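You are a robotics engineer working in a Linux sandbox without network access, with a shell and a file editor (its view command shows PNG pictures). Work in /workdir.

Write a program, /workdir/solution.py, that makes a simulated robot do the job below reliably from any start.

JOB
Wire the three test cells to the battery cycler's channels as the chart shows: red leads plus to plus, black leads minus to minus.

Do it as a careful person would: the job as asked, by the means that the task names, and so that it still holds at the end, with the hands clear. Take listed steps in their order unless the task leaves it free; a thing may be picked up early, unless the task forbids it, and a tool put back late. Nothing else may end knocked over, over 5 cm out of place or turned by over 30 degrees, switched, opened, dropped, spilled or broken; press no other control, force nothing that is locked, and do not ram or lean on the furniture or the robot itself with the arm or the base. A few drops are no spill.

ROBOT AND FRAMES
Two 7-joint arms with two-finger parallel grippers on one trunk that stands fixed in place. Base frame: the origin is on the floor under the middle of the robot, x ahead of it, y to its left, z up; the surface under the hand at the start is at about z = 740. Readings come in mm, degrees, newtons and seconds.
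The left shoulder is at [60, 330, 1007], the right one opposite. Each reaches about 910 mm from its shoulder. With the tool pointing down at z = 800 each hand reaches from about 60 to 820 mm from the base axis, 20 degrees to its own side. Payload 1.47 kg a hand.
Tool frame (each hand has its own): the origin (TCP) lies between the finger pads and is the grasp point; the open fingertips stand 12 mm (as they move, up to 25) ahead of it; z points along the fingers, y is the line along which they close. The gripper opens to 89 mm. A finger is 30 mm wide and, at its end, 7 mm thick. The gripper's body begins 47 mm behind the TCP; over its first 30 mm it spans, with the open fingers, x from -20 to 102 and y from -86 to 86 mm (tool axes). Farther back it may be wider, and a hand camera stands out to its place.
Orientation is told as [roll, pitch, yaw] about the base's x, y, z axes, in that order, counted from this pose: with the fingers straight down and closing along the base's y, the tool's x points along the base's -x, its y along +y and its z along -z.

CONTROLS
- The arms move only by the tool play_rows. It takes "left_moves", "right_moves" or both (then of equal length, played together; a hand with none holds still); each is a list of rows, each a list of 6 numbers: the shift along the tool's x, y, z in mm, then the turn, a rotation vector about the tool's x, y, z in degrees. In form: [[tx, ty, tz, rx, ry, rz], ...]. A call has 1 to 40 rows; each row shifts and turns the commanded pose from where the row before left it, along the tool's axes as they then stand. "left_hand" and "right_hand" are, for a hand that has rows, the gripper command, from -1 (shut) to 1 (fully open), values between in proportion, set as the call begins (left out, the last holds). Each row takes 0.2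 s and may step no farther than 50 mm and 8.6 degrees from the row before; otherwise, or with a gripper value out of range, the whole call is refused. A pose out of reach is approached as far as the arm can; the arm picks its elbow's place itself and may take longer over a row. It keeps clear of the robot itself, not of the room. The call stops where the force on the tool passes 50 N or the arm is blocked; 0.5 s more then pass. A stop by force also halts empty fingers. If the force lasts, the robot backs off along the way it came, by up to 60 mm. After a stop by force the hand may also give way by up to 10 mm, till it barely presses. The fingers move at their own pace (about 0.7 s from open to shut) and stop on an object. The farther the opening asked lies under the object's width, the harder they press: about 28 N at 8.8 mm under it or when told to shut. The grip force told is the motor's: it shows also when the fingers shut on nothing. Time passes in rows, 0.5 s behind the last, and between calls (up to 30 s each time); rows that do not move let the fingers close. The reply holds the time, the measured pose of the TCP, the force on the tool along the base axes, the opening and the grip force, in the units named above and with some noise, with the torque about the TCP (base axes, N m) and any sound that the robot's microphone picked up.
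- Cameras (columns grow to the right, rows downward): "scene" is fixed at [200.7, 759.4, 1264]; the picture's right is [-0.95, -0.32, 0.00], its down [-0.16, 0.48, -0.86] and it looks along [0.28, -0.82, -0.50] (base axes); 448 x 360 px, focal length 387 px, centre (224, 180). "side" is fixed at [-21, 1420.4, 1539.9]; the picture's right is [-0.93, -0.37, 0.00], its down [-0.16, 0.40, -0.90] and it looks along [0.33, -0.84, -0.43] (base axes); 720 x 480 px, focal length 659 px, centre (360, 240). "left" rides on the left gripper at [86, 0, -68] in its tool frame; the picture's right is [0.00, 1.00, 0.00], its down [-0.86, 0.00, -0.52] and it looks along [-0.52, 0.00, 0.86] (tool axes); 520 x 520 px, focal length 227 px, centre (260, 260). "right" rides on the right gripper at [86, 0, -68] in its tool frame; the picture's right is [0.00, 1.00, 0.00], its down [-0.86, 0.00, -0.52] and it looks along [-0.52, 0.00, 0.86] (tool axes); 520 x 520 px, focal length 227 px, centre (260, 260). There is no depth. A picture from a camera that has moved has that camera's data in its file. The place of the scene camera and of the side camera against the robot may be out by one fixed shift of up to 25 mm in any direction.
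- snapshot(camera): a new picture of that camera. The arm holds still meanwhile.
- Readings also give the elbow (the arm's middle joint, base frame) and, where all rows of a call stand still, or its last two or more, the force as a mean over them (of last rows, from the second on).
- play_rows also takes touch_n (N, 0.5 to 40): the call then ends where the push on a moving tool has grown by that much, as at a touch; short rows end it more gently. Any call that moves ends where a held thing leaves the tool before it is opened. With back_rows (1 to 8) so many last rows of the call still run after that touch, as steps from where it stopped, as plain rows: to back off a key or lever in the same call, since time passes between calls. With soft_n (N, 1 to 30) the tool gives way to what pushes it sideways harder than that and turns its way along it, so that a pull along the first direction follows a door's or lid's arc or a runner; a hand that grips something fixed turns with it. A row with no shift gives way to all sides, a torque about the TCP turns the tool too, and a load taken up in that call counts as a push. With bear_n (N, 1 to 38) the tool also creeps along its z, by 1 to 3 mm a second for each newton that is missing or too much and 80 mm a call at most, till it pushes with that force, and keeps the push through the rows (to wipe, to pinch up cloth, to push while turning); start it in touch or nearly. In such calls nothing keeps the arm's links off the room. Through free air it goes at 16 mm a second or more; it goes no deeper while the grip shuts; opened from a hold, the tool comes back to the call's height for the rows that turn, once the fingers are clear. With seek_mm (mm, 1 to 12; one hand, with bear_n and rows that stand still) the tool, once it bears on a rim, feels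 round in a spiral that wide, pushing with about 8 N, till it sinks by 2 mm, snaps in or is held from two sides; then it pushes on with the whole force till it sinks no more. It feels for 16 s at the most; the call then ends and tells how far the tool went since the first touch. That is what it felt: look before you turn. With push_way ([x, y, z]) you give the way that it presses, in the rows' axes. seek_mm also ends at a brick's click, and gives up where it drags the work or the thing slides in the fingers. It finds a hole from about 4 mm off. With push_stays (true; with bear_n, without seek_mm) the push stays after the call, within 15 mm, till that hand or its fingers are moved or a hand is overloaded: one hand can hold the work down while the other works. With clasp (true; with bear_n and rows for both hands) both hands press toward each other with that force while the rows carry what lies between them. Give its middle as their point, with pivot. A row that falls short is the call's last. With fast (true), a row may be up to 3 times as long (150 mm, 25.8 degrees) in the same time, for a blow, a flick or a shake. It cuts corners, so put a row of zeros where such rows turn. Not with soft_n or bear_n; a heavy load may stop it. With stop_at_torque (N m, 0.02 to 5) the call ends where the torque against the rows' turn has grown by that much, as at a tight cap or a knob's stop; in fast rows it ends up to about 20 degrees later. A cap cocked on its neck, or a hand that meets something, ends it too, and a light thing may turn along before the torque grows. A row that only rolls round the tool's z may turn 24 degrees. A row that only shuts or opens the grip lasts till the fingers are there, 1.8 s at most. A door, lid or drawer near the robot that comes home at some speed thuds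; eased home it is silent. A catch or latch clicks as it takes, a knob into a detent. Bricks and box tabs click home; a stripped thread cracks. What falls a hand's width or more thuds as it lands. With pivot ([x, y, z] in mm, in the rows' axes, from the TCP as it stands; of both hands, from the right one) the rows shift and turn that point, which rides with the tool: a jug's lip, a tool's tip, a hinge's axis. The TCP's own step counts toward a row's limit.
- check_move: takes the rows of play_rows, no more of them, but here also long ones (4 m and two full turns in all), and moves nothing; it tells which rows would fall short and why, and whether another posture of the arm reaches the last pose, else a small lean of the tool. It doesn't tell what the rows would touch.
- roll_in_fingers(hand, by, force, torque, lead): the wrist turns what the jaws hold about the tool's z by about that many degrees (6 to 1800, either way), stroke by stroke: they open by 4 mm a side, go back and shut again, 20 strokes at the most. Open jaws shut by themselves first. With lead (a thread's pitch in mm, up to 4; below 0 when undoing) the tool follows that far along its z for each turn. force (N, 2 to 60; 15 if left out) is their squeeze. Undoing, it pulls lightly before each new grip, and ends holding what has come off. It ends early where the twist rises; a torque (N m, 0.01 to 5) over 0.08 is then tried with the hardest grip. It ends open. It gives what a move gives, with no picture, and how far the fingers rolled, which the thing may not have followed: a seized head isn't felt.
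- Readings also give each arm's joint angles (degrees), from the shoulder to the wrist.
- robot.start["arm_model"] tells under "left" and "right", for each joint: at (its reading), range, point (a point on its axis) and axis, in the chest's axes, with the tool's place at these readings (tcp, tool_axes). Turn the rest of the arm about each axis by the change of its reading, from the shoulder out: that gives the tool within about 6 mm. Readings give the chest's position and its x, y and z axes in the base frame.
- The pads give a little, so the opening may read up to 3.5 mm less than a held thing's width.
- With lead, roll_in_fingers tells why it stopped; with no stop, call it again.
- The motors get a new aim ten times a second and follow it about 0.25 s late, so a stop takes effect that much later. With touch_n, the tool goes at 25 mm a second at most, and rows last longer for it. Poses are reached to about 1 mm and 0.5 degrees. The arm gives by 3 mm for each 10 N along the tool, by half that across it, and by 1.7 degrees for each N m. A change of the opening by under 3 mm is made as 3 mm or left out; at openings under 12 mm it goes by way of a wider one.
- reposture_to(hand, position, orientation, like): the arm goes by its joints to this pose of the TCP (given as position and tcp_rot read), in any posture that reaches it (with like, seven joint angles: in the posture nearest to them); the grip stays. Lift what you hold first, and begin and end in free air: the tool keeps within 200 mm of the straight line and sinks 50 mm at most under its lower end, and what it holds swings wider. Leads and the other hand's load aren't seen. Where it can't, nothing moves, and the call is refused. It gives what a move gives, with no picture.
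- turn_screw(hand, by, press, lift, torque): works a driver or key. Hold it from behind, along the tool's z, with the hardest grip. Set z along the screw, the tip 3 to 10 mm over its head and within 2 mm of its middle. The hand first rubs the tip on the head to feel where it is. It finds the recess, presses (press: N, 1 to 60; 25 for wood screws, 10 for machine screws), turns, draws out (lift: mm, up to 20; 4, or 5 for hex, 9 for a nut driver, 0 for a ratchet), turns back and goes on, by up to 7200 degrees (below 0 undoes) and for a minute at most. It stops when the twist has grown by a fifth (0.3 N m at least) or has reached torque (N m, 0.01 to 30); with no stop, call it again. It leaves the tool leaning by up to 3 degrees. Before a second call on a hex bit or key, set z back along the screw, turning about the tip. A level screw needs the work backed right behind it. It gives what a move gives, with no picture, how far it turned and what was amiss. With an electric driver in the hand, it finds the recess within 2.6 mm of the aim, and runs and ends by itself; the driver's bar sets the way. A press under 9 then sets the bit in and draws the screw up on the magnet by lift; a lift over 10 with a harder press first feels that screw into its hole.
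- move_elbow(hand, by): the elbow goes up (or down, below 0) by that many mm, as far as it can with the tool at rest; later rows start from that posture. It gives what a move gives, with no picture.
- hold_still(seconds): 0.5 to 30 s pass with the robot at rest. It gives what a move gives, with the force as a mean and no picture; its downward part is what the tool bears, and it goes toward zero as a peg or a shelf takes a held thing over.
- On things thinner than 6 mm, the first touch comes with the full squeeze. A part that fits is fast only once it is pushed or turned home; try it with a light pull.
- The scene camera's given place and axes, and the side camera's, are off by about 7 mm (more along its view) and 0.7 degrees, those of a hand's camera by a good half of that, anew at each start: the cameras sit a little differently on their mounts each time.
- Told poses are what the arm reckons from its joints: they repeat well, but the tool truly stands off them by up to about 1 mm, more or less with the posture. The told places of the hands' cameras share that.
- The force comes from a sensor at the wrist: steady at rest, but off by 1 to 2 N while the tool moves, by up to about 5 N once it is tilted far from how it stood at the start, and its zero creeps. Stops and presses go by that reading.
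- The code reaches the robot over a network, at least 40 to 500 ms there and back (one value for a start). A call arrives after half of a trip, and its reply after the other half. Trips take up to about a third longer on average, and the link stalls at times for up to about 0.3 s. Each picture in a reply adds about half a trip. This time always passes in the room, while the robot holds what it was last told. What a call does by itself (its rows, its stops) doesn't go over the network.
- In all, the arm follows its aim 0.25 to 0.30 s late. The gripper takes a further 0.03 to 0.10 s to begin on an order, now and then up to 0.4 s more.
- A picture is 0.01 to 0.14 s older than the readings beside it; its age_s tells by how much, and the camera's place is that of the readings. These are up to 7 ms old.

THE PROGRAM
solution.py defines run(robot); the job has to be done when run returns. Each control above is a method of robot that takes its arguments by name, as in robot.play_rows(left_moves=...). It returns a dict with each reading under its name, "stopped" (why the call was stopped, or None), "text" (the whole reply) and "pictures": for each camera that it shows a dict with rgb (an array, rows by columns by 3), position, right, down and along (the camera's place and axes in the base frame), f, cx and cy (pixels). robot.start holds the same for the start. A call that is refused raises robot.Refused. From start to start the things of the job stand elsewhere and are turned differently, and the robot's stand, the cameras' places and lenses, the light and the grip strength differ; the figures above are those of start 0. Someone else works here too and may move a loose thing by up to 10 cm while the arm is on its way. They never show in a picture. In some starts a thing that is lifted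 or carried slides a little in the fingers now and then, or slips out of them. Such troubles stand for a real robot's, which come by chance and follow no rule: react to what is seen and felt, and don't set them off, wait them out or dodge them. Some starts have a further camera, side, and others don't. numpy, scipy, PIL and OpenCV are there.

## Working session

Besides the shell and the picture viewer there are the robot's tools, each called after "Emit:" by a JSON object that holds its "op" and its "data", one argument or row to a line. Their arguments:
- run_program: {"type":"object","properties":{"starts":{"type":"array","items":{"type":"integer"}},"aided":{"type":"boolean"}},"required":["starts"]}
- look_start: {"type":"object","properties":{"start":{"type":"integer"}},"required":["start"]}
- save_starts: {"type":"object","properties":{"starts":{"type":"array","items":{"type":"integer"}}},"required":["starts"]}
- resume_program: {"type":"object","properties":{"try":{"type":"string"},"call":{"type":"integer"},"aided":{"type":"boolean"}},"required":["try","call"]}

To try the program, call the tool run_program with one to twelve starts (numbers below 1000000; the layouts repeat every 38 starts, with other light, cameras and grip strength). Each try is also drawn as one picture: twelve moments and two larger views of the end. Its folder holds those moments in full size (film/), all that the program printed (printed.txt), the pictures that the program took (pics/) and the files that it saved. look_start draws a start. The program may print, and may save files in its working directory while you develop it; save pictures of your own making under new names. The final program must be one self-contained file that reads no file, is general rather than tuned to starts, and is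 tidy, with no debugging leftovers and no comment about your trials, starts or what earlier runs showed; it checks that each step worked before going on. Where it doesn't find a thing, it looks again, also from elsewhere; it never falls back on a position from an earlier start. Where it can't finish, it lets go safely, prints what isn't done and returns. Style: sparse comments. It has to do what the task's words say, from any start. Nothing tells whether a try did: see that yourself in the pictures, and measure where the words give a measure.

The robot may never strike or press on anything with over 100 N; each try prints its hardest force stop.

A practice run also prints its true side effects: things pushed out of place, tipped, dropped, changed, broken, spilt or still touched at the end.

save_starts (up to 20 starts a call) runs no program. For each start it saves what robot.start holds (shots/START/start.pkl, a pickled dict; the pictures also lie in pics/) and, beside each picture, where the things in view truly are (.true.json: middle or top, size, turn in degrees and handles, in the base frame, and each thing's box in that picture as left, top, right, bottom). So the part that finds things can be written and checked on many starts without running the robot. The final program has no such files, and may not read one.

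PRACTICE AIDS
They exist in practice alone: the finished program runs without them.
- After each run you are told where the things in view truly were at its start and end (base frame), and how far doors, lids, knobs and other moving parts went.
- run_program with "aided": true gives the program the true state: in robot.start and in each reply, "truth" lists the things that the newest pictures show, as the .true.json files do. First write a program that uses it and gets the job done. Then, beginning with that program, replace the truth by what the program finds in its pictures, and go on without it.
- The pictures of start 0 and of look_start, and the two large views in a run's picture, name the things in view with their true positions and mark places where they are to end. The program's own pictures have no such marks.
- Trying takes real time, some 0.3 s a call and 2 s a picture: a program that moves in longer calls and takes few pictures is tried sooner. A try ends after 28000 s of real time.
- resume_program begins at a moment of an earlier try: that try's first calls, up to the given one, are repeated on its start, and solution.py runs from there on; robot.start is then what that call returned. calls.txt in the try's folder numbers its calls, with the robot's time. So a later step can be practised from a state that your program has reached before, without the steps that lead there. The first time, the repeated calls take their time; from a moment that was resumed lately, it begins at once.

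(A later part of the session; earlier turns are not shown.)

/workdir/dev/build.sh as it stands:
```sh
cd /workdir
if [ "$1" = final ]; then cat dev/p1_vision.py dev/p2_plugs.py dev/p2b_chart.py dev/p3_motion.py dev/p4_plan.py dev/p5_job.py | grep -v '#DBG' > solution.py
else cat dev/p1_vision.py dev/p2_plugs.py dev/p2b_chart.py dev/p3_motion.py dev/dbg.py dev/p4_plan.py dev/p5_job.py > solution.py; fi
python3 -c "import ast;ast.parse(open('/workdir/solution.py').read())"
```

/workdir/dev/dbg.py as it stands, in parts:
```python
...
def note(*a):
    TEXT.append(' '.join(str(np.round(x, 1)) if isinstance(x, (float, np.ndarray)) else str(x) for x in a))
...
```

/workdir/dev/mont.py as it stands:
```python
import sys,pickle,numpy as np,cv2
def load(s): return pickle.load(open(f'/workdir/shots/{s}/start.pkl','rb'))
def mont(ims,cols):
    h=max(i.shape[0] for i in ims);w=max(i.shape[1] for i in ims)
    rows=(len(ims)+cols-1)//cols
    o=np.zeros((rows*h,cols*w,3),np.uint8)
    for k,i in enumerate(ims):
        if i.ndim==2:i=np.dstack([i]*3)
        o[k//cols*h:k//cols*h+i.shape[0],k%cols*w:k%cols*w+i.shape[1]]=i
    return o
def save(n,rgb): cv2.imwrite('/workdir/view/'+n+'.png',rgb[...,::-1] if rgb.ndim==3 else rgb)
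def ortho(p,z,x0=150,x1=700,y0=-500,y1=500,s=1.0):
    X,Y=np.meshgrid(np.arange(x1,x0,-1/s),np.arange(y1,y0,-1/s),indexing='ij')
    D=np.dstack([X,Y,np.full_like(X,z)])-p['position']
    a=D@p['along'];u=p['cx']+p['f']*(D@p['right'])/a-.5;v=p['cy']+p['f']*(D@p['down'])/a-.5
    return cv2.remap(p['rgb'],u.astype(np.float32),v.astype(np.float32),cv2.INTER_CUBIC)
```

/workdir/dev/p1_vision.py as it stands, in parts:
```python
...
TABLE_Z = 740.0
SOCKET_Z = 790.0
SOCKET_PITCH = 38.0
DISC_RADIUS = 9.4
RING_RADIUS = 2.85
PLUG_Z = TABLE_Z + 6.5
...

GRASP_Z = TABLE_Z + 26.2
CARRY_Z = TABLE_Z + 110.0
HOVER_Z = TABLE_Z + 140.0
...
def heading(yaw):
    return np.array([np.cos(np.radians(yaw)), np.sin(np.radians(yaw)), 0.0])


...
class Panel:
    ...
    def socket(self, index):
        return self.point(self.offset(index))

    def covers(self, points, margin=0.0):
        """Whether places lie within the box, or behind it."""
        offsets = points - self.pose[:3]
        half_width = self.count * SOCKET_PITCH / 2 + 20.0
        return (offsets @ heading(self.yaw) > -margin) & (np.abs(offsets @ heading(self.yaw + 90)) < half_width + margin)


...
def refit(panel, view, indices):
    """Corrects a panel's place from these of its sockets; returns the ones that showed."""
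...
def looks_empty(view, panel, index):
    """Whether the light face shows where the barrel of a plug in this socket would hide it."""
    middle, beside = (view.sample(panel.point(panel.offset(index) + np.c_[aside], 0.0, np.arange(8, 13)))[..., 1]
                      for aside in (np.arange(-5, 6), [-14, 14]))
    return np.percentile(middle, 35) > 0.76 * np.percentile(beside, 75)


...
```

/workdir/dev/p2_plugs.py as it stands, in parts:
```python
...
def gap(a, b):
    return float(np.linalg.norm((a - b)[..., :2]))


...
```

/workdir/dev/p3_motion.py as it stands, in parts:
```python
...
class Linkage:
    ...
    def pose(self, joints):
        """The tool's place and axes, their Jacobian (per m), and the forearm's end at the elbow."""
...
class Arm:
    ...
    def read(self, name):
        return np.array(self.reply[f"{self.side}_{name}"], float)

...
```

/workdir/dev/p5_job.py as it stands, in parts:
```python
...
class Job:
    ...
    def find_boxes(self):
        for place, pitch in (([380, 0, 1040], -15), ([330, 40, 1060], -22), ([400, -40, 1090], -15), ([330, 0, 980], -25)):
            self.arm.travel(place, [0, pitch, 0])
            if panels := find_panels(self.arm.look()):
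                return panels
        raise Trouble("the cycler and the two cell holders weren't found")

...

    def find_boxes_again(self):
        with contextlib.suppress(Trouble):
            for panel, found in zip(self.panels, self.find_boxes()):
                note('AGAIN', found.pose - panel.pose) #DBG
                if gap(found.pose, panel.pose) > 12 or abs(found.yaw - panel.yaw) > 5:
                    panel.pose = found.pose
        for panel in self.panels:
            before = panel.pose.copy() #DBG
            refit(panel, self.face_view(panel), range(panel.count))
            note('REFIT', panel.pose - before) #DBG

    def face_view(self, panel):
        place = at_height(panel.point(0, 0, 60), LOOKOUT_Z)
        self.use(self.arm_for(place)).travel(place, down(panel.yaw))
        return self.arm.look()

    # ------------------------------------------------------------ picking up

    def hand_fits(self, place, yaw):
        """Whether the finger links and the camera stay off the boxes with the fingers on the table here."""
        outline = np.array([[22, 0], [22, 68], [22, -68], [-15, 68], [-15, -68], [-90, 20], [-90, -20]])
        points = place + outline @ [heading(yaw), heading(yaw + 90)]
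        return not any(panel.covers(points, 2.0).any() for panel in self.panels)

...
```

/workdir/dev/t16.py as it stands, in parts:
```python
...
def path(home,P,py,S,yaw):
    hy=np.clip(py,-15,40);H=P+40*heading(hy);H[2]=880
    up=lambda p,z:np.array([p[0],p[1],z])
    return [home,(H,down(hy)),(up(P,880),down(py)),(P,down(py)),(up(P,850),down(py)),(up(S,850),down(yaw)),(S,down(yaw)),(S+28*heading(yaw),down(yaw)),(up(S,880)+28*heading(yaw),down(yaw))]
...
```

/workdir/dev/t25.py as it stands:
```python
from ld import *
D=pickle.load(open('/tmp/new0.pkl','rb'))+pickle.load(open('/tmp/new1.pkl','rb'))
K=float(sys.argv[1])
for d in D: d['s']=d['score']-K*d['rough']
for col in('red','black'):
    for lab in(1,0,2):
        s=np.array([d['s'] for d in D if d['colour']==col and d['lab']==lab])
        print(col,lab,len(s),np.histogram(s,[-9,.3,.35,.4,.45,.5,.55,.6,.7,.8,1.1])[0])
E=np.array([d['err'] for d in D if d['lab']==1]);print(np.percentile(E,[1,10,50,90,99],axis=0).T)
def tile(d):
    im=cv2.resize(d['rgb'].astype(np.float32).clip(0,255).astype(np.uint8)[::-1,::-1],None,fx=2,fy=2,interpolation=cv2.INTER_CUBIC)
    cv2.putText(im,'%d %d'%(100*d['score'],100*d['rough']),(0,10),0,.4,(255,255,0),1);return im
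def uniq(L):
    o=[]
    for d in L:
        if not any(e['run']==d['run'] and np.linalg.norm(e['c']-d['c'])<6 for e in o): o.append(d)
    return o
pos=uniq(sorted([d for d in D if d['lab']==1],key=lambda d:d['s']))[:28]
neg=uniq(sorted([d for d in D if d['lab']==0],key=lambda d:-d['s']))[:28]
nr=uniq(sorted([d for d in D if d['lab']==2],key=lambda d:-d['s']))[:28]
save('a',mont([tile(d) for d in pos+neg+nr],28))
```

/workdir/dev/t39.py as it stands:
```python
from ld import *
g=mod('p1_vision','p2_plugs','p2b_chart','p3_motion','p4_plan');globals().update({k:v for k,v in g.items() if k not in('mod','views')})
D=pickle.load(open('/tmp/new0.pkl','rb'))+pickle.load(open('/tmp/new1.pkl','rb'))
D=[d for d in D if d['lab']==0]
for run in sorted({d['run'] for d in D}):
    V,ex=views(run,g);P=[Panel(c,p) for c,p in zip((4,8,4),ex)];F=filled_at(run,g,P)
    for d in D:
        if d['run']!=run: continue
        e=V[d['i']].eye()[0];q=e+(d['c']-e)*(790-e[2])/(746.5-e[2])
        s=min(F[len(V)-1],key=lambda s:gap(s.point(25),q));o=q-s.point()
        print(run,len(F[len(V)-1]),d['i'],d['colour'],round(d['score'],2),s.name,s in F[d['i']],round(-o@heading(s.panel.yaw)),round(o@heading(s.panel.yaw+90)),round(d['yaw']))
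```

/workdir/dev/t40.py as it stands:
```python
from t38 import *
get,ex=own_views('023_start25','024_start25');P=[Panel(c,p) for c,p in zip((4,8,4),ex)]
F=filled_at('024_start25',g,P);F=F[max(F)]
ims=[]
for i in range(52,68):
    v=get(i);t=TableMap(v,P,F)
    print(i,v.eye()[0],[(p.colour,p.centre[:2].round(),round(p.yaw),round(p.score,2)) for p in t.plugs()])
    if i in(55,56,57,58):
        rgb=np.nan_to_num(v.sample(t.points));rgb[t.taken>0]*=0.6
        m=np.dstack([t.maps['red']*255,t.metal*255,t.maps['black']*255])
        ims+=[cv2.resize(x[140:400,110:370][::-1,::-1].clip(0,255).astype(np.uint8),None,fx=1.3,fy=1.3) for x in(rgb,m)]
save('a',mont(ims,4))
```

View /workdir/view/a.png

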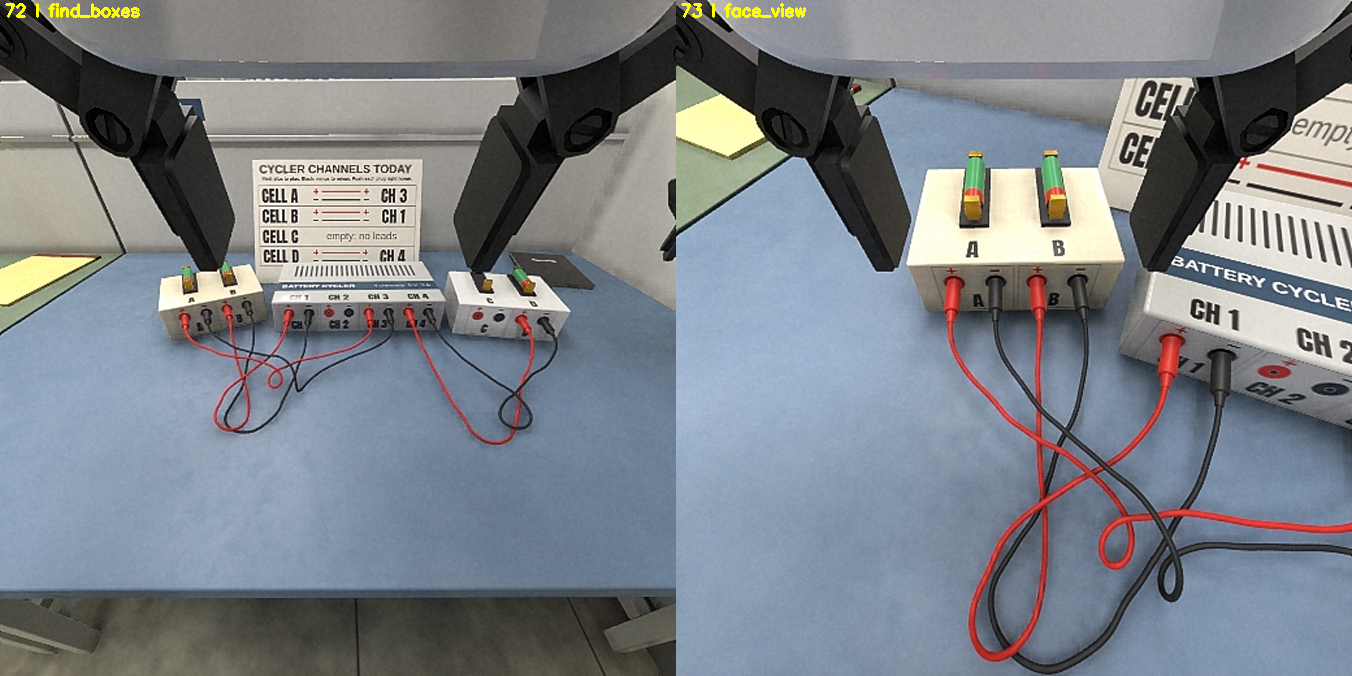

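```bash
cd /workdir; python3 - <<'E'
def sub(path, old, new):
    s=open(path).read(); assert s.count(old)==1,(path,old,s.count(old)); open(path,'w').write(s.replace(old,new))
J='dev/p5_job.py';V='dev/p1_vision.py'
sub(V,'''        half_width = self.count * SOCKET_PITCH / 2 + 20.0
        return (offsets @ heading(self.yaw) > -margin) & (np.abs(offsets @ heading(self.yaw + 90)) < half_width + margin)
''','''        beside = np.abs(offsets @ heading(self.yaw + 90)) - BOX_WIDTHS[self.count] / 2
        return (offsets @ heading(self.yaw) > -margin) & (beside < margin)
''')
sub(V,'''SOCKET_PITCH = 38.0
''','''SOCKET_PITCH = 38.0
BOX_WIDTHS = {4: 186.0, 8: 324.0}  # by the number of sockets
''')
s=open(J).read()
i=s.index('    def find_boxes_again(self):');j=s.index('    def face_view')
s=s[:i]+'''    def find_boxes_again(self):
        """Measures the boxes anew; one counts as moved only if its sockets look more as they should at the new place."""
        def agreement(panel):
            return len(refit(panel, view, range(panel.count))) - sum(looks_empty(view, panel, index) for index in filled)

        try:
            rivals = self.find_boxes()
        except Trouble:
            rivals = self.panels
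        for panel, rival in zip(self.panels, rivals):
            before = panel.pose.copy(); note('AGAIN', rival.pose - panel.pose) #DBG
            moved = gap(rival.pose, panel.pose) > 12 or abs(rival.yaw - panel.yaw) > 5
            view = self.face_view(rival if moved else panel)
            filled = [socket.index for socket in self.filled if socket.panel is panel]
            panel.pose = max([panel, rival] if moved else [panel], key=agreement).pose
            note('REFIT', panel.pose - before) #DBG

'''+s[j:]
open(J,'w').write(s)
sub(J,'''        outline = np.array([[22, 0], [22, 68], [22, -68], [-15, 68], [-15, -68], [-90, 20], [-90, -20]])
        points = place + outline @ [heading(yaw), heading(yaw + 90)]
''','''        outline = np.linspace(HAND_OUTLINE, np.roll(HAND_OUTLINE, 1, 0), 7)
        points = place + outline @ [heading(yaw), heading(yaw + 90)]
''')
sub(V,'''GRASP_Z = TABLE_Z + 26.2
''','''HAND_OUTLINE = np.array([[22, 68], [22, -68], [-15, -68], [-90, -20], [-90, 20], [-15, 68]])  # ahead, left
GRASP_Z = TABLE_Z + 26.2
''')
E
cd dev; python3 t40.py | cut -c1-150 | head -12; (python3 t29.py 0 022 > /tmp/o0 & python3 t29.py 1 022 > /tmp/o1; wait); cat /tmp/o0 /tmp/o1; python3 t25.py 0; python3 t39.py
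```

```text
52 [ 473.25 -370.65  941.4 ] [('black', array([ 510., -397.]), -30, np.float64(0.99)), ('red', array([ 516., -294.]), 43, np.float64(0.95))]
53 [ 354.21 -340.42  941.34] []
54 [ 426.7  -212.25  871.75] []
55 [ 469.77 -301.23  941.39] [('red', array([ 558., -259.]), -31, np.float64(0.71))]
56 [ 432.77 -239.03  940.99] [('red', array([ 559., -261.]), -29, np.float64(0.67))]
57 [ 468.57 -374.23  940.39] []
58 [ 383.08 -324.73  941.09] []
59 [ 513.47 -289.63  941.59] [('red', array([ 557., -259.]), -30, np.float64(0.84))]
60 [ 431.65 -293.46  990.38] [('red', array([ 558., -260.]), -31, np.float64(0.61))]
61 [ 321.75 -294.17  991.08] []
62 [ 427.11 -143.85  991.19] [('red', array([ 561., -261.]), -23, np.float64(0.62))]
63 [ 434.42 -443.86  990.58] []
MISS 022_start90 61 b [515.0, -42.0, 747.0] 67.0 90
MISS 022_start90 62 b [515.0, -42.0, 747.0] 67.0 90
MISS 022_start92 54 r [523.0, -164.0, 747.0] -83.0 90
174 308
163 308
red 1 347 [  0   0   0   0   0   0   0   4   5 338]
red 0 6 [0 0 0 3 3 0 0 0 0 0]
red 2 0 [0 0 0 0 0 0 0 0 0 0]
black 1 188 [  0   0   0   0   0   0   2   8  11 167]
black 0 4 [0 0 0 0 2 0 2 0 0 0]
black 2 0 [0 0 0 0 0 0 0 0 0 0]
[[ 0.88  1.98  2.94  3.89  4.93]
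 [-1.22 -0.65  0.06  0.71  1.28]
 [-3.15 -1.53 -0.33  0.6   1.69]]
022_start77 12 62 black 0.45 CH 4 - True -4 -53 -27
022_start79 12 59 black 0.57 cell D + True 61 -11 -11
022_start79 12 66 black 0.6 CH 4 - False 104 -70 -2
022_start89 12 54 red 0.49 CH 1 - True 95 -32 95
022_start89 12 55 red 0.42 CH 3 + True 81 25 -86
022_start90 12 51 black 0.47 cell A - False 31 -18 -90
022_start90 12 55 red 0.43 cell B - True 132 -73 24
022_start90 12 58 red 0.46 CH 1 + True 150 39 34
022_start90 12 59 red 0.46 CH 1 + True 147 40 34
022_start91 12 49 red 0.4 cell B - True 185 -50 11
```

```bash
cd /workdir; sh dev/build.sh
```

```text
(no output)
```

Emit:
{"op": "run_program", "data": {
  "starts": [25,63,101,65,103,64,58,59,60,61,62,67],
  "aided": true
}}

```text
start 25: the program ran to its end; ended at 620 s after 427 calls; force stops 0; side effects: none; picture: runs/025_start25/film.png
truly, at the start (base frame, mm): red test lead middle [384.0, 316.0, 743.0]; red banana plug middle [520.0, 257.0, 746.0], turned -124.0 degrees; red banana plug middle [491.0, 214.0, 746.0], turned -124.0 degrees; black test lead middle [314.0, 170.0, 743.0]; black banana plug middle [454.0, 119.0, 746.0], turned -120.0 degrees; black banana plug middle [428.0, 74.0, 746.0], turned -120.0 degrees; red test lead middle [297.0, -45.0, 743.0]; red banana plug middle [444.0, -24.0, 746.0], turned -92.0 degrees; red banana plug middle [443.0, -76.0, 746.0], turned -92.0 degrees; black test lead middle [345.0, -174.0, 743.0]; black banana plug middle [483.0, -120.0, 746.0], turned -79.0 degrees; black banana plug middle [493.0, -171.0, 746.0], turned -79.0 degrees; red test lead middle [334.0, -306.0, 744.0]; red banana plug middle [471.0, -251.0, 746.0], turned -82.0 degrees; red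 banana plug middle [484.0, -302.0, 746.0], turned -79.0 degrees; black test lead middle [314.0, -335.0, 743.0]
truly, at the end (base frame, mm): red test lead middle [457.0, 129.0, 764.0]; red banana plug middle [554.0, 44.0, 790.0], turned -92.0 degrees; red banana plug middle [606.0, 164.0, 790.0], turned -73.0 degrees; black test lead middle [451.0, 85.0, 762.0]; black banana plug middle [618.0, 128.0, 790.0], turned -73.0 degrees; black banana plug middle [553.0, 6.0, 790.0], turned -92.0 degrees; red test lead middle [456.0, 65.0, 769.0]; red banana plug middle [583.0, 236.0, 790.0], turned -73.0 degrees; red banana plug middle [550.0, -108.0, 790.0], turned -92.0 degrees; black test lead middle [472.0, 26.0, 774.0]; black banana plug middle [548.0, -146.0, 790.0], turned -92.0 degrees; black banana plug middle [595.0, 200.0, 790.0], turned -73.0 degrees; red test lead middle [421.0, -289.0, 763.0]; red banana plug middle [547.0, -184.0, 790.0], turned -92.0 degrees; red banana plug middle [559.0, -400.0, 790.0], turned -87.0 degrees; black test lead middle [455.0, -363.0, 771.0]
All three cells are wired.
shifts 4 alarms 0 bad 0 pics 70 margin 95

start 63: the program ran to its end; ended at 3087 s after 2014 calls; force stops 0; side effects: none; picture: runs/025_start63/film.png
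truly, at the start (base frame, mm): red test lead middle [384.0, 316.0, 743.0]; red banana plug middle [520.0, 257.0, 746.0], turned -124.0 degrees; red banana plug middle [491.0, 214.0, 746.0], turned -124.0 degrees; black test lead middle [314.0, 170.0, 743.0]; black banana plug middle [454.0, 119.0, 746.0], turned -120.0 degrees; black banana plug middle [428.0, 74.0, 746.0], turned -120.0 degrees; red test lead middle [297.0, -45.0, 743.0]; red banana plug middle [444.0, -24.0, 746.0], turned -92.0 degrees; red banana plug middle [443.0, -76.0, 746.0], turned -92.0 degrees; black test lead middle [345.0, -174.0, 743.0]; black banana plug middle [483.0, -120.0, 746.0], turned -79.0 degrees; black banana plug middle [493.0, -171.0, 746.0], turned -79.0 degrees; red test lead middle [334.0, -306.0, 744.0]; red banana plug middle [471.0, -251.0, 746.0], turned -82.0 degrees; red banana plug middle [484.0, -302.0, 746.0], turned -79.0 degrees; black test lead middle [314.0, -335.0, 743.0]
truly, at the end (base frame, mm): red test lead middle [457.0, 129.0, 764.0]; red banana plug middle [554.0, 44.0, 790.0], turned -92.0 degrees; red banana plug middle [606.0, 164.0, 790.0], turned -73.0 degrees; black test lead middle [451.0, 84.0, 762.0]; black banana plug middle [618.0, 128.0, 790.0], turned -73.0 degrees; black banana plug middle [553.0, 6.0, 790.0], turned -92.0 degrees; red test lead middle [457.0, 67.0, 770.0]; red banana plug middle [583.0, 236.0, 790.0], turned -72.0 degrees; red banana plug middle [550.0, -108.0, 790.0], turned -92.0 degrees; black test lead middle [477.0, 25.0, 774.0]; black banana plug middle [548.0, -146.0, 790.0], turned -92.0 degrees; black banana plug middle [595.0, 200.0, 790.0], turned -72.0 degrees; red test lead middle [434.0, -334.0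, 766.0]; red banana plug middle [547.0, -184.0, 790.0], turned -92.0 degrees; red banana plug middle [559.0, -400.0, 790.0], turned -86.0 degrees; black test lead middle [424.0, -451.0, 765.0]
Trouble with cell D +: a red plug couldn't be got clear of the cords.
Trouble with cell D +: a red plug couldn't be got clear of the cords.
Trouble with cell D +: a red plug couldn't be got clear of the cords.
Trouble with cell D +: a red plug couldn't be got clear of the cords.
Trouble with cell D +: a red plug couldn't be got clear of the cords.
Trouble with cell D +: a red plug couldn't be got clear of the cords.
Trouble with cell D +: a red plug couldn't be got clear of the cords.
Trouble with cell D +: a red plug couldn't be got clear of the cords.
The plug has come out of CH 4 -.
Trouble with CH 4 -: a black plug wasn't found.
Trouble with CH 4 -: a black plug wasn't found.
Trouble with CH 4 -: a black plug wasn't found.
Not done: no plug in CH 4 -.
shifts 63 alarms 0 bad 0 pics 342 margin 57

start 101: the program ran to its end; ended at 1841 s after 1044 calls; force stops 0; side effects: none; picture: runs/025_start101/film.png
truly, at the start (base frame, mm): red test lead middle [384.0, 316.0, 743.0]; red banana plug middle [520.0, 257.0, 746.0], turned -124.0 degrees; red banana plug middle [491.0, 214.0, 746.0], turned -124.0 degrees; black test lead middle [314.0, 170.0, 743.0]; black banana plug middle [454.0, 119.0, 746.0], turned -120.0 degrees; black banana plug middle [428.0, 74.0, 746.0], turned -120.0 degrees; red test lead middle [297.0, -45.0, 743.0]; red banana plug middle [444.0, -24.0, 746.0], turned -92.0 degrees; red banana plug middle [443.0, -76.0, 746.0], turned -92.0 degrees; black test lead middle [345.0, -174.0, 743.0]; black banana plug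 middle [483.0, -120.0, 746.0], turned -79.0 degrees; black banana plug middle [493.0, -171.0, 746.0], turned -79.0 degrees; red test lead middle [334.0, -306.0, 744.0]; red banana plug middle [471.0, -251.0, 746.0], turned -82.0 degrees; red banana plug middle [484.0, -302.0, 746.0], turned -79.0 degrees; black test lead middle [314.0, -335.0, 743.0]
truly, at the end (base frame, mm): red test lead middle [455.0, 123.0, 764.0]; red banana plug middle [554.0, 44.0, 790.0], turned -92.0 degrees; red banana plug middle [606.0, 164.0, 790.0], turned -73.0 degrees; black test lead middle [451.0, 84.0, 762.0]; black banana plug middle [618.0, 128.0, 790.0], turned -73.0 degrees; black banana plug middle [553.0, 6.0, 790.0], turned -92.0 degrees; red test lead middle [456.0, 66.0, 769.0]; red banana plug middle [583.0, 236.0, 790.0], turned -72.0 degrees; red banana plug middle [550.0, -108.0, 790.0], turned -92.0 degrees; black test lead middle [474.0, 25.0, 774.0]; black banana plug middle [548.0, -146.0, 790.0], turned -92.0 degrees; black banana plug middle [595.0, 200.0, 790.0], turned -72.0 degrees; red test lead middle [423.0, -298.0, 762.0]; red banana plug middle [547.0, -184.0, 790.0], turned -92.0 degrees; red banana plug middle [559.0, -400.0, 790.0], turned -86.0 degrees; black test lead middle [446.0, -365.0, 773.0]
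Trouble with cell D +: a red plug couldn't be got clear of the cords.
Trouble with cell D +: a red plug couldn't be got clear of the cords.
Trouble with cell D +: a red plug couldn't be got clear of the cords.
Trouble with cell D +: a red plug couldn't be got clear of the cords.
All three cells are wired.
shifts 34 alarms 0 bad 0 pics 149 margin 96

start 65: the program ran to its end; ended at 917 s after 481 calls; force stops 0; side effects: none; picture: runs/025_start65/film.png
truly, at the start (base frame, mm): red test lead middle [462.0, 252.0, 743.0]; red banana plug middle [602.0, 302.0, 746.0], turned -80.0 degrees; red banana plug middle [611.0, 250.0, 746.0], turned -80.0 degrees; black test lead middle [412.0, 185.0, 744.0]; black banana plug middle [557.0, 211.0, 746.0], turned -86.0 degrees; black banana plug middle [559.0, 175.0, 747.0], turned -92.0 degrees; red test lead middle [473.0, 132.0, 743.0]; red banana plug middle [614.0, 84.0, 746.0], turned -116.0 degrees; red banana plug middle [588.0, 39.0, 746.0], turned -115.0 degrees; black test lead middle [474.0, -37.0, 743.0]; black banana plug middle [622.0, -21.0, 746.0], turned -93.0 degrees; black banana plug middle [618.0, -73.0, 746.0], turned -93.0 degrees; red test lead middle [418.0, -150.0, 743.0]; red banana plug middle [567.0, -143.0, 746.0], turned -97.0 degrees; red banana plug middle [560.0, -194.0, 746.0], turned -97.0 degrees; black test lead middle [403.0, -262.0, 743.0]
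truly, at the end (base frame, mm): red test lead middle [563.0, 194.0, 767.0]; red banana plug middle [686.0, 139.0, 790.0], turned -89.0 degrees; red banana plug middle [704.0, 258.0, 790.0], turned 113.0 degrees; black test lead middle [565.0, 161.0, 762.0]; black banana plug middle [719.0, 223.0, 790.0], turned -66.0 degrees; black banana plug middle [686.0, 101.0, 790.0], turned -89.0 degrees; red test lead middle [592.0, 145.0, 776.0]; red banana plug middle [688.0, -13.0, 790.0], turned -90.0 degrees; red banana plug middle [674.0, 327.0, 790.0], turned -66.0 degrees; black test lead middle [594.0, 109.0, 775.0]; black banana plug middle [688.0, -51.0, 790.0], turned -90.0 degrees; black banana plug middle [689.0, 292.0, 790.0], turned -66.0 degrees; red test lead middle [542.0, -168.0, 763.0]; red banana plug middle [689.0, -89.0, 790.0], turned -89.0 degrees; red banana plug middle [662.0, -290.0, 790.0], turned -99.0 degrees; black test lead middle [551.0, -218.0, 766.0]
All three cells are wired.
shifts 5 alarms 0 bad 0 pics 80 margin 152

start 103: the program ran to its end; ended at 707 s after 437 calls; force stops 0; side effects: none; picture: runs/025_start103/film.png
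truly, at the start (base frame, mm): red test lead middle [462.0, 252.0, 743.0]; red banana plug middle [602.0, 302.0, 746.0], turned -80.0 degrees; red banana plug middle [611.0, 251.0, 746.0], turned -80.0 degrees; black test lead middle [412.0, 185.0, 744.0]; black banana plug middle [557.0, 211.0, 746.0], turned -86.0 degrees; black banana plug middle [559.0, 175.0, 747.0], turned -92.0 degrees; red test lead middle [473.0, 132.0, 743.0]; red banana plug middle [614.0, 85.0, 746.0], turned -116.0 degrees; red banana plug middle [588.0, 39.0, 746.0], turned -115.0 degrees; black test lead middle [474.0, -37.0, 743.0]; black banana plug middle [622.0, -21.0, 746.0], turned -93.0 degrees; black banana plug middle [618.0, -73.0, 746.0], turned -93.0 degrees; red test lead middle [418.0, -150.0, 743.0]; red banana plug middle [567.0, -143.0, 746.0], turned -97.0 degrees; red banana plug middle [560.0, -194.0, 746.0], turned -97.0 degrees; black test lead middle [403.0, -262.0, 743.0]
truly, at the end (base frame, mm): red test lead middle [563.0, 195.0, 767.0]; red banana plug middle [686.0, 139.0, 790.0], turned -89.0 degrees; red banana plug middle [704.0, 258.0, 790.0], turned 113.0 degrees; black test lead middle [565.0, 162.0, 762.0]; black banana plug middle [719.0, 223.0, 790.0], turned -66.0 degrees; black banana plug middle [686.0, 101.0, 790.0], turned -89.0 degrees; red test lead middle [591.0, 145.0, 776.0]; red banana plug middle [688.0, -13.0, 790.0], turned -90.0 degrees; red banana plug middle [674.0, 327.0, 790.0], turned -66.0 degrees; black test lead middle [593.0, 110.0, 776.0]; black banana plug middle [688.0, -51.0, 790.0], turned -90.0 degrees; black banana plug middle [689.0, 293.0, 790.0], turned -66.0 degrees; red test lead middle [542.0, -168.0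, 763.0]; red banana plug middle [689.0, -89.0, 790.0], turned -89.0 degrees; red banana plug middle [662.0, -289.0, 790.0], turned -99.0 degrees; black test lead middle [551.0, -218.0, 766.0]
All three cells are wired.
shifts 4 alarms 0 bad 0 pics 72 margin 160

start 64: the program ran to its end; ended at 648 s after 456 calls; force stops 0; side effects: none; picture: runs/025_start64/film.png
truly, at the start (base frame, mm): red test lead middle [352.0, 164.0, 743.0]; red banana plug middle [463.0, 263.0, 746.0], turned -58.0 degrees; red banana plug middle [490.0, 219.0, 746.0], turned -58.0 degrees; black test lead middle [315.0, 68.0, 743.0]; black banana plug middle [436.0, 154.0, 746.0], turned -65.0 degrees; black banana plug middle [459.0, 107.0, 746.0], turned -65.0 degrees; red test lead middle [363.0, -14.0, 743.0]; red banana plug middle [506.0, 25.0, 746.0], turned -85.0 degrees; red banana plug middle [511.0, -27.0, 746.0], turned -85.0 degrees; black test lead middle [313.0, -146.0, 743.0]; black banana plug middle [446.0, -80.0, 746.0], turned -73.0 degrees; black banana plug middle [461.0, -130.0, 746.0], turned -73.0 degrees; red test lead middle [359.0, -257.0, 743.0]; red banana plug middle [502.0, -219.0, 746.0], turned -85.0 degrees; red banana plug middle [507.0, -271.0, 746.0], turned -85.0 degrees; black test lead middle [302.0, -409.0, 743.0]
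truly, at the end (base frame, mm): red test lead middle [428.0, 164.0, 763.0]; red banana plug middle [549.0, 96.0, 790.0], turned -87.0 degrees; red banana plug middle [567.0, 231.0, 790.0], turned -87.0 degrees; black test lead middle [420.0, 131.0, 761.0]; black banana plug middle [569.0, 193.0, 790.0], turned -87.0 degrees; black banana plug middle [550.0, 58.0, 790.0], turned -87.0 degrees; red test lead middle [455.0, 124.0, 773.0]; red banana plug middle [563.0, 307.0, 790.0], turned -87.0 degrees; red banana plug middle [556.0, -56.0, 790.0], turned -88.0 degrees; black test lead middle [466.0, 85.0, 774.0]; black banana plug middle [558.0, -94.0, 790.0], turned -88.0 degrees; black banana plug middle [565.0, 269.0, 790.0], turned -87.0 degrees; red test lead middle [427.0, -237.0, 765.0]; red banana plug middle [559.0, -132.0, 790.0], turned -87.0 degrees; red banana plug middle [563.0, -343.0, 790.0], turned -104.0 degrees; black test lead middle [423.0, -256.0, 765.0]
All three cells are wired.
shifts 5 alarms 0 bad 0 pics 75 margin 91

start 58: the program ran to its end; ended at 748 s after 472 calls; force stops 0; side effects: none; picture: runs/025_start58/film.png
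truly, at the start (base frame, mm): red test lead middle [503.0, 297.0, 743.0]; red banana plug middle [649.0, 326.0, 746.0], turned -89.0 degrees; red banana plug middle [650.0, 274.0, 746.0], turned -89.0 degrees; black test lead middle [499.0, 171.0, 743.0]; black banana plug middle [642.0, 210.0, 746.0], turned -84.0 degrees; black banana plug middle [647.0, 159.0, 746.0], turned -84.0 degrees; red test lead middle [478.0, -25.0, 743.0]; red banana plug middle [605.0, 51.0, 746.0], turned -69.0 degrees; red banana plug middle [624.0, 2.0, 746.0], turned -69.0 degrees; black test lead middle [505.0, -153.0, 744.0]; black banana plug middle [637.0, -91.0, 746.0], turned -75.0 degrees; black banana plug middle [655.0, -140.0, 746.0], turned -78.0 degrees; red test lead middle [472.0, -200.0, 743.0]; red banana plug middle [620.0, -215.0, 746.0], turned -105.0 degrees; red banana plug middle [606.0, -265.0, 746.0], turned -105.0 degrees; black test lead middle [424.0, -294.0, 743.0]
truly, at the end (base frame, mm): red test lead middle [579.0, 161.0, 768.0]; red banana plug middle [712.0, 226.0, 790.0], turned -83.0 degrees; red banana plug middle [704.0, 103.0, 790.0], turned -91.0 degrees; black test lead middle [569.0, 121.0, 762.0]; black banana plug middle [716.0, 188.0, 790.0], turned -83.0 degrees; black banana plug middle [704.0, 65.0, 790.0], turned -91.0 degrees; red test lead middle [617.0, 123.0, 780.0]; red banana plug middle [701.0, -49.0, 790.0], turned -92.0 degrees; red banana plug middle [702.0, 301.0, 790.0], turned -83.0 degrees; black test lead middle [605.0, 85.0, 776.0]; black banana plug middle [701.0, -87.0, 790.0], turned -91.0 degrees; black banana plug middle [707.0, 263.0, 790.0], turned -83.0 degrees; red test lead middle [584.0, -246.0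, 764.0]; red banana plug middle [700.0, -125.0, 790.0], turned -91.0 degrees; red banana plug middle [731.0, -348.0, 790.0], turned -84.0 degrees; black test lead middle [585.0, -288.0, 765.0]
Trouble with CH 1 -: a plug didn't go home in CH 1 -.
All three cells are wired.
shifts 3 alarms 1 bad 0 pics 77 margin 129

start 59: the program ran to its end; ended at 719 s after 389 calls; force stops 0; side effects: none; picture: runs/025_start59/film.png
truly, at the start (base frame, mm): red test lead middle [503.0, 386.0, 743.0]; red banana plug middle [650.0, 366.0, 746.0], turned -108.0 degrees; red banana plug middle [634.0, 316.0, 746.0], turned -108.0 degrees; black test lead middle [429.0, 193.0, 743.0]; black banana plug middle [570.0, 243.0, 746.0], turned -80.0 degrees; black banana plug middle [578.0, 191.0, 746.0], turned -80.0 degrees; red test lead middle [449.0, 85.0, 743.0]; red banana plug middle [589.0, 132.0, 746.0], turned -81.0 degrees; red banana plug middle [597.0, 81.0, 746.0], turned -81.0 degrees; black test lead middle [440.0, -81.0, 743.0]; black banana plug middle [552.0, 25.0, 746.0], turned -55.0 degrees; black banana plug middle [571.0, -23.0, 746.0], turned -59.0 degrees; red test lead middle [372.0, -150.0, 743.0]; red banana plug middle [524.0, -135.0, 746.0], turned -88.0 degrees; red banana plug middle [512.0, -166.0, 746.0], turned -84.0 degrees; black test lead middle [438.0, -235.0, 743.0]
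truly, at the end (base frame, mm): red test lead middle [554.0, 270.0, 763.0]; red banana plug middle [667.0, 200.0, 790.0], turned -92.0 degrees; red banana plug middle [700.0, 329.0, 790.0], turned -84.0 degrees; black test lead middle [546.0, 242.0, 762.0]; black banana plug middle [704.0, 292.0, 790.0], turned -84.0 degrees; black banana plug middle [666.0, 162.0, 790.0], turned -92.0 degrees; red test lead middle [570.0, 230.0, 772.0]; red banana plug middle [692.0, 405.0, 790.0], turned -84.0 degrees; red banana plug middle [662.0, 49.0, 790.0], turned -92.0 degrees; black test lead middle [582.0, 191.0, 774.0]; black banana plug middle [661.0, 11.0, 790.0], turned -92.0 degrees; black banana plug middle [696.0, 367.0, 790.0], turned -84.0 degrees; red test lead middle [522.0, -133.0, 764.0]; red banana plug middle [660.0, -27.0, 790.0], turned -92.0 degrees; red banana plug middle [650.0, -249.0, 790.0], turned -90.0 degrees; black test lead middle [539.0, -175.0, 767.0]
All three cells are wired.
shifts 2 alarms 0 bad 0 pics 65 margin 119

start 60: the program ran to its end; ended at 555 s after 367 calls; force stops 0; side effects: none; picture: runs/025_start60/film.png
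truly, at the start (base frame, mm): red test lead middle [342.0, 296.0, 743.0]; red banana plug middle [483.0, 251.0, 746.0], turned -117.0 degrees; red banana plug middle [460.0, 205.0, 746.0], turned -117.0 degrees; black test lead middle [338.0, 165.0, 743.0]; black banana plug middle [487.0, 155.0, 746.0], turned -104.0 degrees; black banana plug middle [474.0, 104.0, 746.0], turned -104.0 degrees; red test lead middle [299.0, -88.0, 743.0]; red banana plug middle [439.0, -34.0, 746.0], turned -76.0 degrees; red banana plug middle [441.0, -63.0, 746.0], turned -71.0 degrees; black test lead middle [333.0, -139.0, 743.0]; black banana plug middle [480.0, -135.0, 746.0], turned -95.0 degrees; black banana plug middle [476.0, -185.0, 746.0], turned -101.0 degrees; red test lead middle [329.0, -304.0, 744.0]; red banana plug middle [469.0, -257.0, 746.0], turned -82.0 degrees; red banana plug middle [478.0, -307.0, 746.0], turned -88.0 degrees; black test lead middle [337.0, -379.0, 743.0]
truly, at the end (base frame, mm): red test lead middle [417.0, 114.0, 763.0]; red banana plug middle [550.0, 43.0, 790.0], turned -90.0 degrees; red banana plug middle [543.0, 182.0, 790.0], turned -86.0 degrees; black test lead middle [408.0, 67.0, 760.0]; black banana plug middle [546.0, 144.0, 790.0], turned -86.0 degrees; black banana plug middle [550.0, 5.0, 790.0], turned -90.0 degrees; red test lead middle [440.0, 69.0, 772.0]; red banana plug middle [538.0, 257.0, 790.0], turned -86.0 degrees; red banana plug middle [550.0, -109.0, 790.0], turned -90.0 degrees; black test lead middle [455.0, 32.0, 780.0]; black banana plug middle [550.0, -147.0, 790.0], turned -90.0 degrees; black banana plug middle [540.0, 219.0, 790.0], turned -86.0 degrees; red test lead middle [451.0, -307.0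, 764.0]; red banana plug middle [550.0, -185.0, 790.0], turned -90.0 degrees; red banana plug middle [615.0, -396.0, 790.0], turned -91.0 degrees; black test lead middle [471.0, -347.0, 766.0]
All three cells are wired.
shifts 0 alarms 0 bad 0 pics 63 margin 73

start 61: the program ran to its end; ended at 656 s after 393 calls; force stops 0; side effects: none; picture: runs/025_start61/film.png
truly, at the start (base frame, mm): red test lead middle [401.0, 252.0, 743.0]; red banana plug middle [541.0, 301.0, 746.0], turned -81.0 degrees; red banana plug middle [550.0, 250.0, 746.0], turned -81.0 degrees; black test lead middle [335.0, 113.0, 743.0]; black banana plug middle [481.0, 139.0, 746.0], turned -90.0 degrees; black banana plug middle [482.0, 87.0, 746.0], turned -90.0 degrees; red test lead middle [424.0, 69.0, 744.0]; red banana plug middle [560.0, 140.0, 746.0], turned -90.0 degrees; red banana plug middle [560.0, 88.0, 746.0], turned -90.0 degrees; black test lead middle [409.0, 12.0, 743.0]; black banana plug middle [555.0, -15.0, 746.0], turned -111.0 degrees; black banana plug middle [536.0, -64.0, 746.0], turned -111.0 degrees; red test lead middle [367.0, -209.0, 743.0]; red banana plug middle [515.0, -220.0, 746.0], turned -104.0 degrees; red banana plug middle [503.0, -271.0, 746.0], turned -104.0 degrees; black test lead middle [418.0, -307.0, 743.0]
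truly, at the end (base frame, mm): red test lead middle [504.0, 165.0, 764.0]; red banana plug middle [636.0, 91.0, 790.0], turned -93.0 degrees; red banana plug middle [627.0, 233.0, 790.0], turned -97.0 degrees; black test lead middle [489.0, 130.0, 760.0]; black banana plug middle [622.0, 196.0, 790.0], turned -97.0 degrees; black banana plug middle [634.0, 53.0, 790.0], turned -93.0 degrees; red test lead middle [533.0, 124.0, 776.0]; red banana plug middle [637.0, 309.0, 790.0], turned -97.0 degrees; red banana plug middle [628.0, -61.0, 790.0], turned -93.0 degrees; black test lead middle [527.0, 90.0, 773.0]; black banana plug middle [632.0, 271.0, 790.0], turned -98.0 degrees; black banana plug middle [626.0, -99.0, 790.0], turned -93.0 degrees; red test lead middle [484.0, -242.0, 764.0]; red banana plug middle [624.0, -137.0, 790.0], turned -93.0 degrees; red banana plug middle [609.0, -361.0, 790.0], turned -87.0 degrees; black test lead middle [483.0, -286.0, 765.0]
All three cells are wired.
shifts 2 alarms 1 bad 0 pics 65 margin 161

start 62: the program ran to its end; ended at 558 s after 370 calls; force stops 0; side effects: none; picture: runs/025_start62/film.png
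truly, at the start (base frame, mm): red test lead middle [412.0, 182.0, 743.0]; red banana plug middle [534.0, 273.0, 746.0], turned -57.0 degrees; red banana plug middle [546.0, 230.0, 746.0], turned -56.0 degrees; black test lead middle [394.0, 143.0, 743.0]; black banana plug middle [538.0, 163.0, 747.0], turned -91.0 degrees; black banana plug middle [542.0, 124.0, 746.0], turned -94.0 degrees; red test lead middle [409.0, 49.0, 743.0]; red banana plug middle [555.0, 25.0, 746.0], turned -107.0 degrees; red banana plug middle [539.0, -23.0, 746.0], turned -111.0 degrees; black test lead middle [414.0, -61.0, 743.0]; black banana plug middle [563.0, -69.0, 746.0], turned -103.0 degrees; black banana plug middle [551.0, -120.0, 746.0], turned -103.0 degrees; red test lead middle [363.0, -228.0, 743.0]; red banana plug middle [506.0, -200.0, 746.0], turned -89.0 degrees; red banana plug middle [512.0, -250.0, 746.0], turned -96.0 degrees; black test lead middle [376.0, -263.0, 745.0]
truly, at the end (base frame, mm): red test lead middle [479.0, 165.0, 763.0]; red banana plug middle [608.0, 97.0, 790.0], turned -88.0 degrees; red banana plug middle [611.0, 233.0, 790.0], turned -86.0 degrees; black test lead middle [472.0, 129.0, 761.0]; black banana plug middle [614.0, 195.0, 790.0], turned -86.0 degrees; black banana plug middle [610.0, 59.0, 790.0], turned -88.0 degrees; red test lead middle [506.0, 123.0, 773.0]; red banana plug middle [606.0, 309.0, 790.0], turned -86.0 degrees; red banana plug middle [615.0, -55.0, 790.0], turned -88.0 degrees; black test lead middle [517.0, 85.0, 774.0]; black banana plug middle [616.0, -93.0, 790.0], turned -88.0 degrees; black banana plug middle [608.0, 271.0, 790.0], turned -86.0 degrees; red test lead middle [484.0, -223.0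, 764.0]; red banana plug middle [618.0, -131.0, 790.0], turned -88.0 degrees; red banana plug middle [623.0, -327.0, 790.0], turned -103.0 degrees; black test lead middle [494.0, -260.0, 766.0]
All three cells are wired.
shifts 1 alarms 0 bad 0 pics 63 margin 142

start 67: the program ran to its end; ended at 724 s after 408 calls; force stops 0; side effects: none; picture: runs/025_start67/film.png
truly, at the start (base frame, mm): red test lead middle [320.0, 268.0, 743.0]; red banana plug middle [463.0, 310.0, 746.0], turned -84.0 degrees; red banana plug middle [469.0, 259.0, 746.0], turned -84.0 degrees; black test lead middle [326.0, 174.0, 744.0]; black banana plug middle [474.0, 187.0, 746.0], turned -93.0 degrees; black banana plug middle [471.0, 149.0, 747.0], turned -93.0 degrees; red test lead middle [391.0, 112.0, 743.0]; red banana plug middle [535.0, 78.0, 746.0], turned -110.0 degrees; red banana plug middle [515.0, 30.0, 746.0], turned -114.0 degrees; black test lead middle [417.0, -23.0, 743.0]; black banana plug middle [564.0, -45.0, 746.0], turned -108.0 degrees; black banana plug middle [547.0, -94.0, 746.0], turned -108.0 degrees; red test lead middle [350.0, -200.0, 743.0]; red banana plug middle [490.0, -153.0, 746.0], turned -81.0 degrees; red banana plug middle [498.0, -204.0, 746.0], turned -81.0 degrees; black test lead middle [356.0, -296.0, 743.0]
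truly, at the end (base frame, mm): red test lead middle [474.0, 202.0, 763.0]; red banana plug middle [600.0, 143.0, 790.0], turned -90.0 degrees; red banana plug middle [607.0, 279.0, 790.0], turned -81.0 degrees; black test lead middle [466.0, 172.0, 762.0]; black banana plug middle [613.0, 241.0, 790.0], turned -81.0 degrees; black banana plug middle [600.0, 105.0, 790.0], turned -90.0 degrees; red test lead middle [517.0, 168.0, 779.0]; red banana plug middle [600.0, -9.0, 790.0], turned -91.0 degrees; red banana plug middle [595.0, 354.0, 790.0], turned -81.0 degrees; black test lead middle [505.0, 131.0, 775.0]; black banana plug middle [600.0, -47.0, 790.0], turned -90.0 degrees; black banana plug middle [601.0, 316.0, 790.0], turned -81.0 degrees; red test lead middle [465.0, -183.0, 764.0]; red banana plug middle [600.0, -85.0, 790.0], turned -90.0 degrees; red banana plug middle [600.0, -297.0, 790.0], turned -99.0 degrees; black test lead middle [462.0, -224.0, 765.0]
All three cells are wired.
shifts 2 alarms 0 bad 0 pics 68 margin 137
```

```bash
cd /workdir; n=$(grep -n "cell D +" runs/025_start101/notes.txt | head -1 | cut -d: -f1); sed -n "$n,+62p" runs/025_start101/notes.txt | sed 's/ M \[[^]]*\]//; s/746.5//g' | tr -s ' ' | cut -c1-210
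```

```text
===== red [ 514.2 -293.3 ] -> cell D + 613.9
[pic 54 right hover t=617]
moved red [ 514.2 -293.3 ] [ 541.9 -243.5 ] -44.3 82.6
[pic 55 right hover t=622]
at red [ 543.2 -245.1 ] -32.9 blocked 723.1 148.2
[pic 56 right hover t=627]
SHIFT red [ 543.2 -245.1 ] -32.9 hold [ 421.4 -229.4 ] 7.1 24.9 132.0 88.2 goal [ 351.4 -350.7 ] 0.0 245.0 after [ 467. -287. ]
down 635.2 r [422.0, -228.6, 771.7] [-0.1, 0.1, 7.0] F [-0.4, 0.4, 2.8] w 24.4 0.1 stopped in row 4 (right hand): the force on the tool changed by as much as was asked; the commanded pose now lies on the row's 
[pic 57 right hover t=643]
at red [ 543.3 -245.2 ] -23.2 blocked 711.5 184.7
[pic 58 right hover t=648]
SHIFT red [ 543.3 -245.2 ] -23.2 hold [ 421.3 -237.7 ] 42.8 14.0 132.0 154.0 goal [ 351.3 -359. ] 0.0 288.7 after [ 464.8 -291.7 ]
down 656.7 r [421.7, -237.8, 768.5] [-0.1, -0.2, 42.8] F [0.0, -0.4, 2.2] w 13.6 0.1 stopped in row 4 (right hand): the force on the tool changed by as much as was asked; the commanded pose now lies on the row'
[pic 59 right hover t=665]
at red [ 541.9 -246.4 ] -33.9 blocked 679.0 198.3
[pic 60 right hover t=670]
SHIFT red [ 541.9 -246.4 ] -33.9 hold [ 486.4 -220.3 ] 10.1 24.9 62.0 238.2 goal [ 416.4 -341.5 ] 0.0 330.1 after [ 465.8 -304. ]
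down 677.9 r [486.3, -220.2, 765.6] [0.0, 0.0, 10.2] F [0.0, -0.2, 0.3] w 24.4 0.1
held 679.4 r [486.3, -220.0, 765.7] [0.0, -0.3, 9.9] F [-0.2, -0.4, 0.0] w 2.8 25.1
drawn 682.3 r [483.0, -228.0, 774.5] [0.0, -0.3, 10.0] F [1.2, 0.8, -0.6] w 2.8 25.1 stopped in row 1 (right hand): the force on the tool changed by as much as was asked; the commanded pose now lies on the row'
risen 693.2 r [485.2, -220.6, 879.3] [0.0, -0.3, 9.9] F [-0.1, -0.3, -0.3] w 22.0 0.0
[pic 61 right hover t=698]
at red [ 541. -244.8 ] -37.5 blocked 734.0 296.8
[pic 62 right hover t=702]
SHIFT red [ 541. -244.8 ] -37.5 hold [ 414.3 -251.9 ] 37.5 14.0 142.0 160.4 goal [ 344.3 -373.2 ] 0.0 399.9 after [ 463.2 -295.5 ]
down 710.4 r [415.3, -251.9, 765.8] [-0.2, -0.3, 37.4] F [-0.3, -0.1, 0.2] w 13.6 0.1
held 711.7 r [415.3, -252.0, 766.0] [-0.3, -0.3, 37.4] F [-0.2, -0.1, 0.3] w 3.2 24.4
drawn 715.0 r [411.7, -264.1, 775.7] [-0.4, -0.7, 37.3] F [3.0, 0.9, 1.0] w 3.2 24.6 stopped in row 1 (right hand): the force on the tool changed by as much as was asked; the commanded pose now lies on the row'
risen 726.0 r [412.2, -250.8, 878.2] [-0.2, -0.1, 37.4] F [-0.2, -0.4, -0.1] w 22.4 0.0
[pic 63 right hover t=731]
at red [ 541. -244.5 ] -37.2 blocked 731.7 293.7
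[pic 64 right hover t=735]
SHIFT red [ 541. -244.5 ] -37.2 hold [ 422. -244.2 ] 37.8 14.0 132.0 245.4 goal [ 352. -365.4 ] 0.0 465.9 after [ 463.2 -294.3 ]
down 743.7 r [421.6, -244.3, 766.5] [0.0, 0.2, 37.9] F [-0.1, -0.3, 0.1] w 13.6 0.1
held 745.0 r [421.8, -244.3, 766.6] [0.0, 0.1, 37.9] F [0.4, -0.2, 0.5] w 3.2 24.9
drawn 748.0 r [418.3, -254.1, 775.8] [-0.2, -0.5, 37.8] F [3.3, 0.7, 1.0] w 3.2 24.2 stopped in row 1 (right hand): the force on the tool changed by as much as was asked; the commanded pose now lies on the row'
risen 759.2 r [420.7, -243.5, 878.3] [-0.1, -0.1, 37.7] F [-0.1, -0.2, -0.1] w 22.4 0.0
[pic 65 right hover t=764]
at red [ 534.7 -237.1 ] -41.6 blocked 954.9 199.8
[pic 66 right hover t=768]
SHIFT red [ 534.7 -237.1 ] -41.6 hold [ 462.3 -214.2 ] 18.4 14.0 82.0 392.0 goal [ 392.3 -335.4 ] 0.0 593.3 after [ 459.8 -288.8 ]
down 776.6 r [463.0, -214.0, 768.6] [-0.1, 0.0, 18.4] F [-0.6, -0.1, 1.8] w 14.0 0.1 stopped in row 4 (right hand): the force on the tool changed by as much as was asked; the commanded pose now lies on the row'
[pic 67 right hover t=785]
at red [ 541.7 -245.6 ] -39.0 blocked 705.4 169.1
[pic 68 right hover t=790]
SHIFT red [ 541.7 -245.6 ] -39.0 hold [ 393.4 -273.2 ] 25.0 24.9 172.0 141.1 goal [ 306.8 -323.2 ] 0.0 346.0 after [ 470.1 -269.3 ]
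down 798.5 r [392.8, -273.2, 765.1] [-0.3, 0.0, 24.9] F [-0.1, -0.1, 0.2] w 24.4 0.0
held 799.8 r [392.9, -273.2, 765.0] [-0.3, 0.0, 24.9] F [-0.4, -0.2, 0.2] w 5.2 24.6
drawn 803.6 r [384.1, -279.1, 774.9] [-0.1, -0.4, 24.9] F [2.3, 1.2, 1.0] w 5.2 24.9 stopped in row 1 (right hand): the force on the tool changed by as much as was asked; the commanded pose now lies on the row'
risen 814.5 r [392.6, -273.4, 878.0] [0.0, -0.1, 24.9] F [-0.3, -0.2, -0.2] w 22.4 0.1
TROUBLE a red plug couldn't be got clear of the cords
home 821.8 r [540.1, -399.8, 960.1] [0.2, 0.1, -39.9] F [-0.2, 0.0, 0.0] w 88.8 0.1
[pic 69 right find_boxes t=827]
AGAIN [ 0.5 -0.4 0.2 -1.5]
home 830.4 r [540.9, -402.2, 960.0] [0.1, 0.1, -40.2] F [0.0, -0.1, 0.2] w 88.8 0.0
[pic 70 left face_view t=835]
REFIT [0.2 0. 0. 0.1]
AGAIN [ 1.3 -1.4 -0.7 -0.2]
[pic 71 left face_view t=839]
REFIT [0.4 0.2 0. 0.1]
AGAIN [-0.1 -2.1 -0.2 -1.6]
home 842.6 l [540.2, 400.9, 960.1] [-0.2, 0.1, 39.8] F [0.4, -0.7, 1.2] w 88.8 0.1
[pic 72 right face_view t=846]
```

```bash
cd /workdir; cat dev/scenes.py; python3 - <<'E'
import sys;sys.path.insert(0,'/workdir/dev')
from mont import *
S=pickle.load(open('/workdir/runs/025_start101/scenes.pkl','rb'));print(len(S))
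save('a',mont(S[1:16],5))
E
```

```text
import sys;sys.path.insert(0,'/workdir/dev')
from mont import *
S=pickle.load(open('/workdir/runs/'+sys.argv[1]+'/scenes.pkl','rb'))
idx=[int(a) for a in sys.argv[2:]] or range(len(S))
save('a',mont([cv2.resize(S[i][60:,:340],None,fx=1.5,fy=1.5,interpolation=cv2.INTER_CUBIC) for i in idx],3))
34
```

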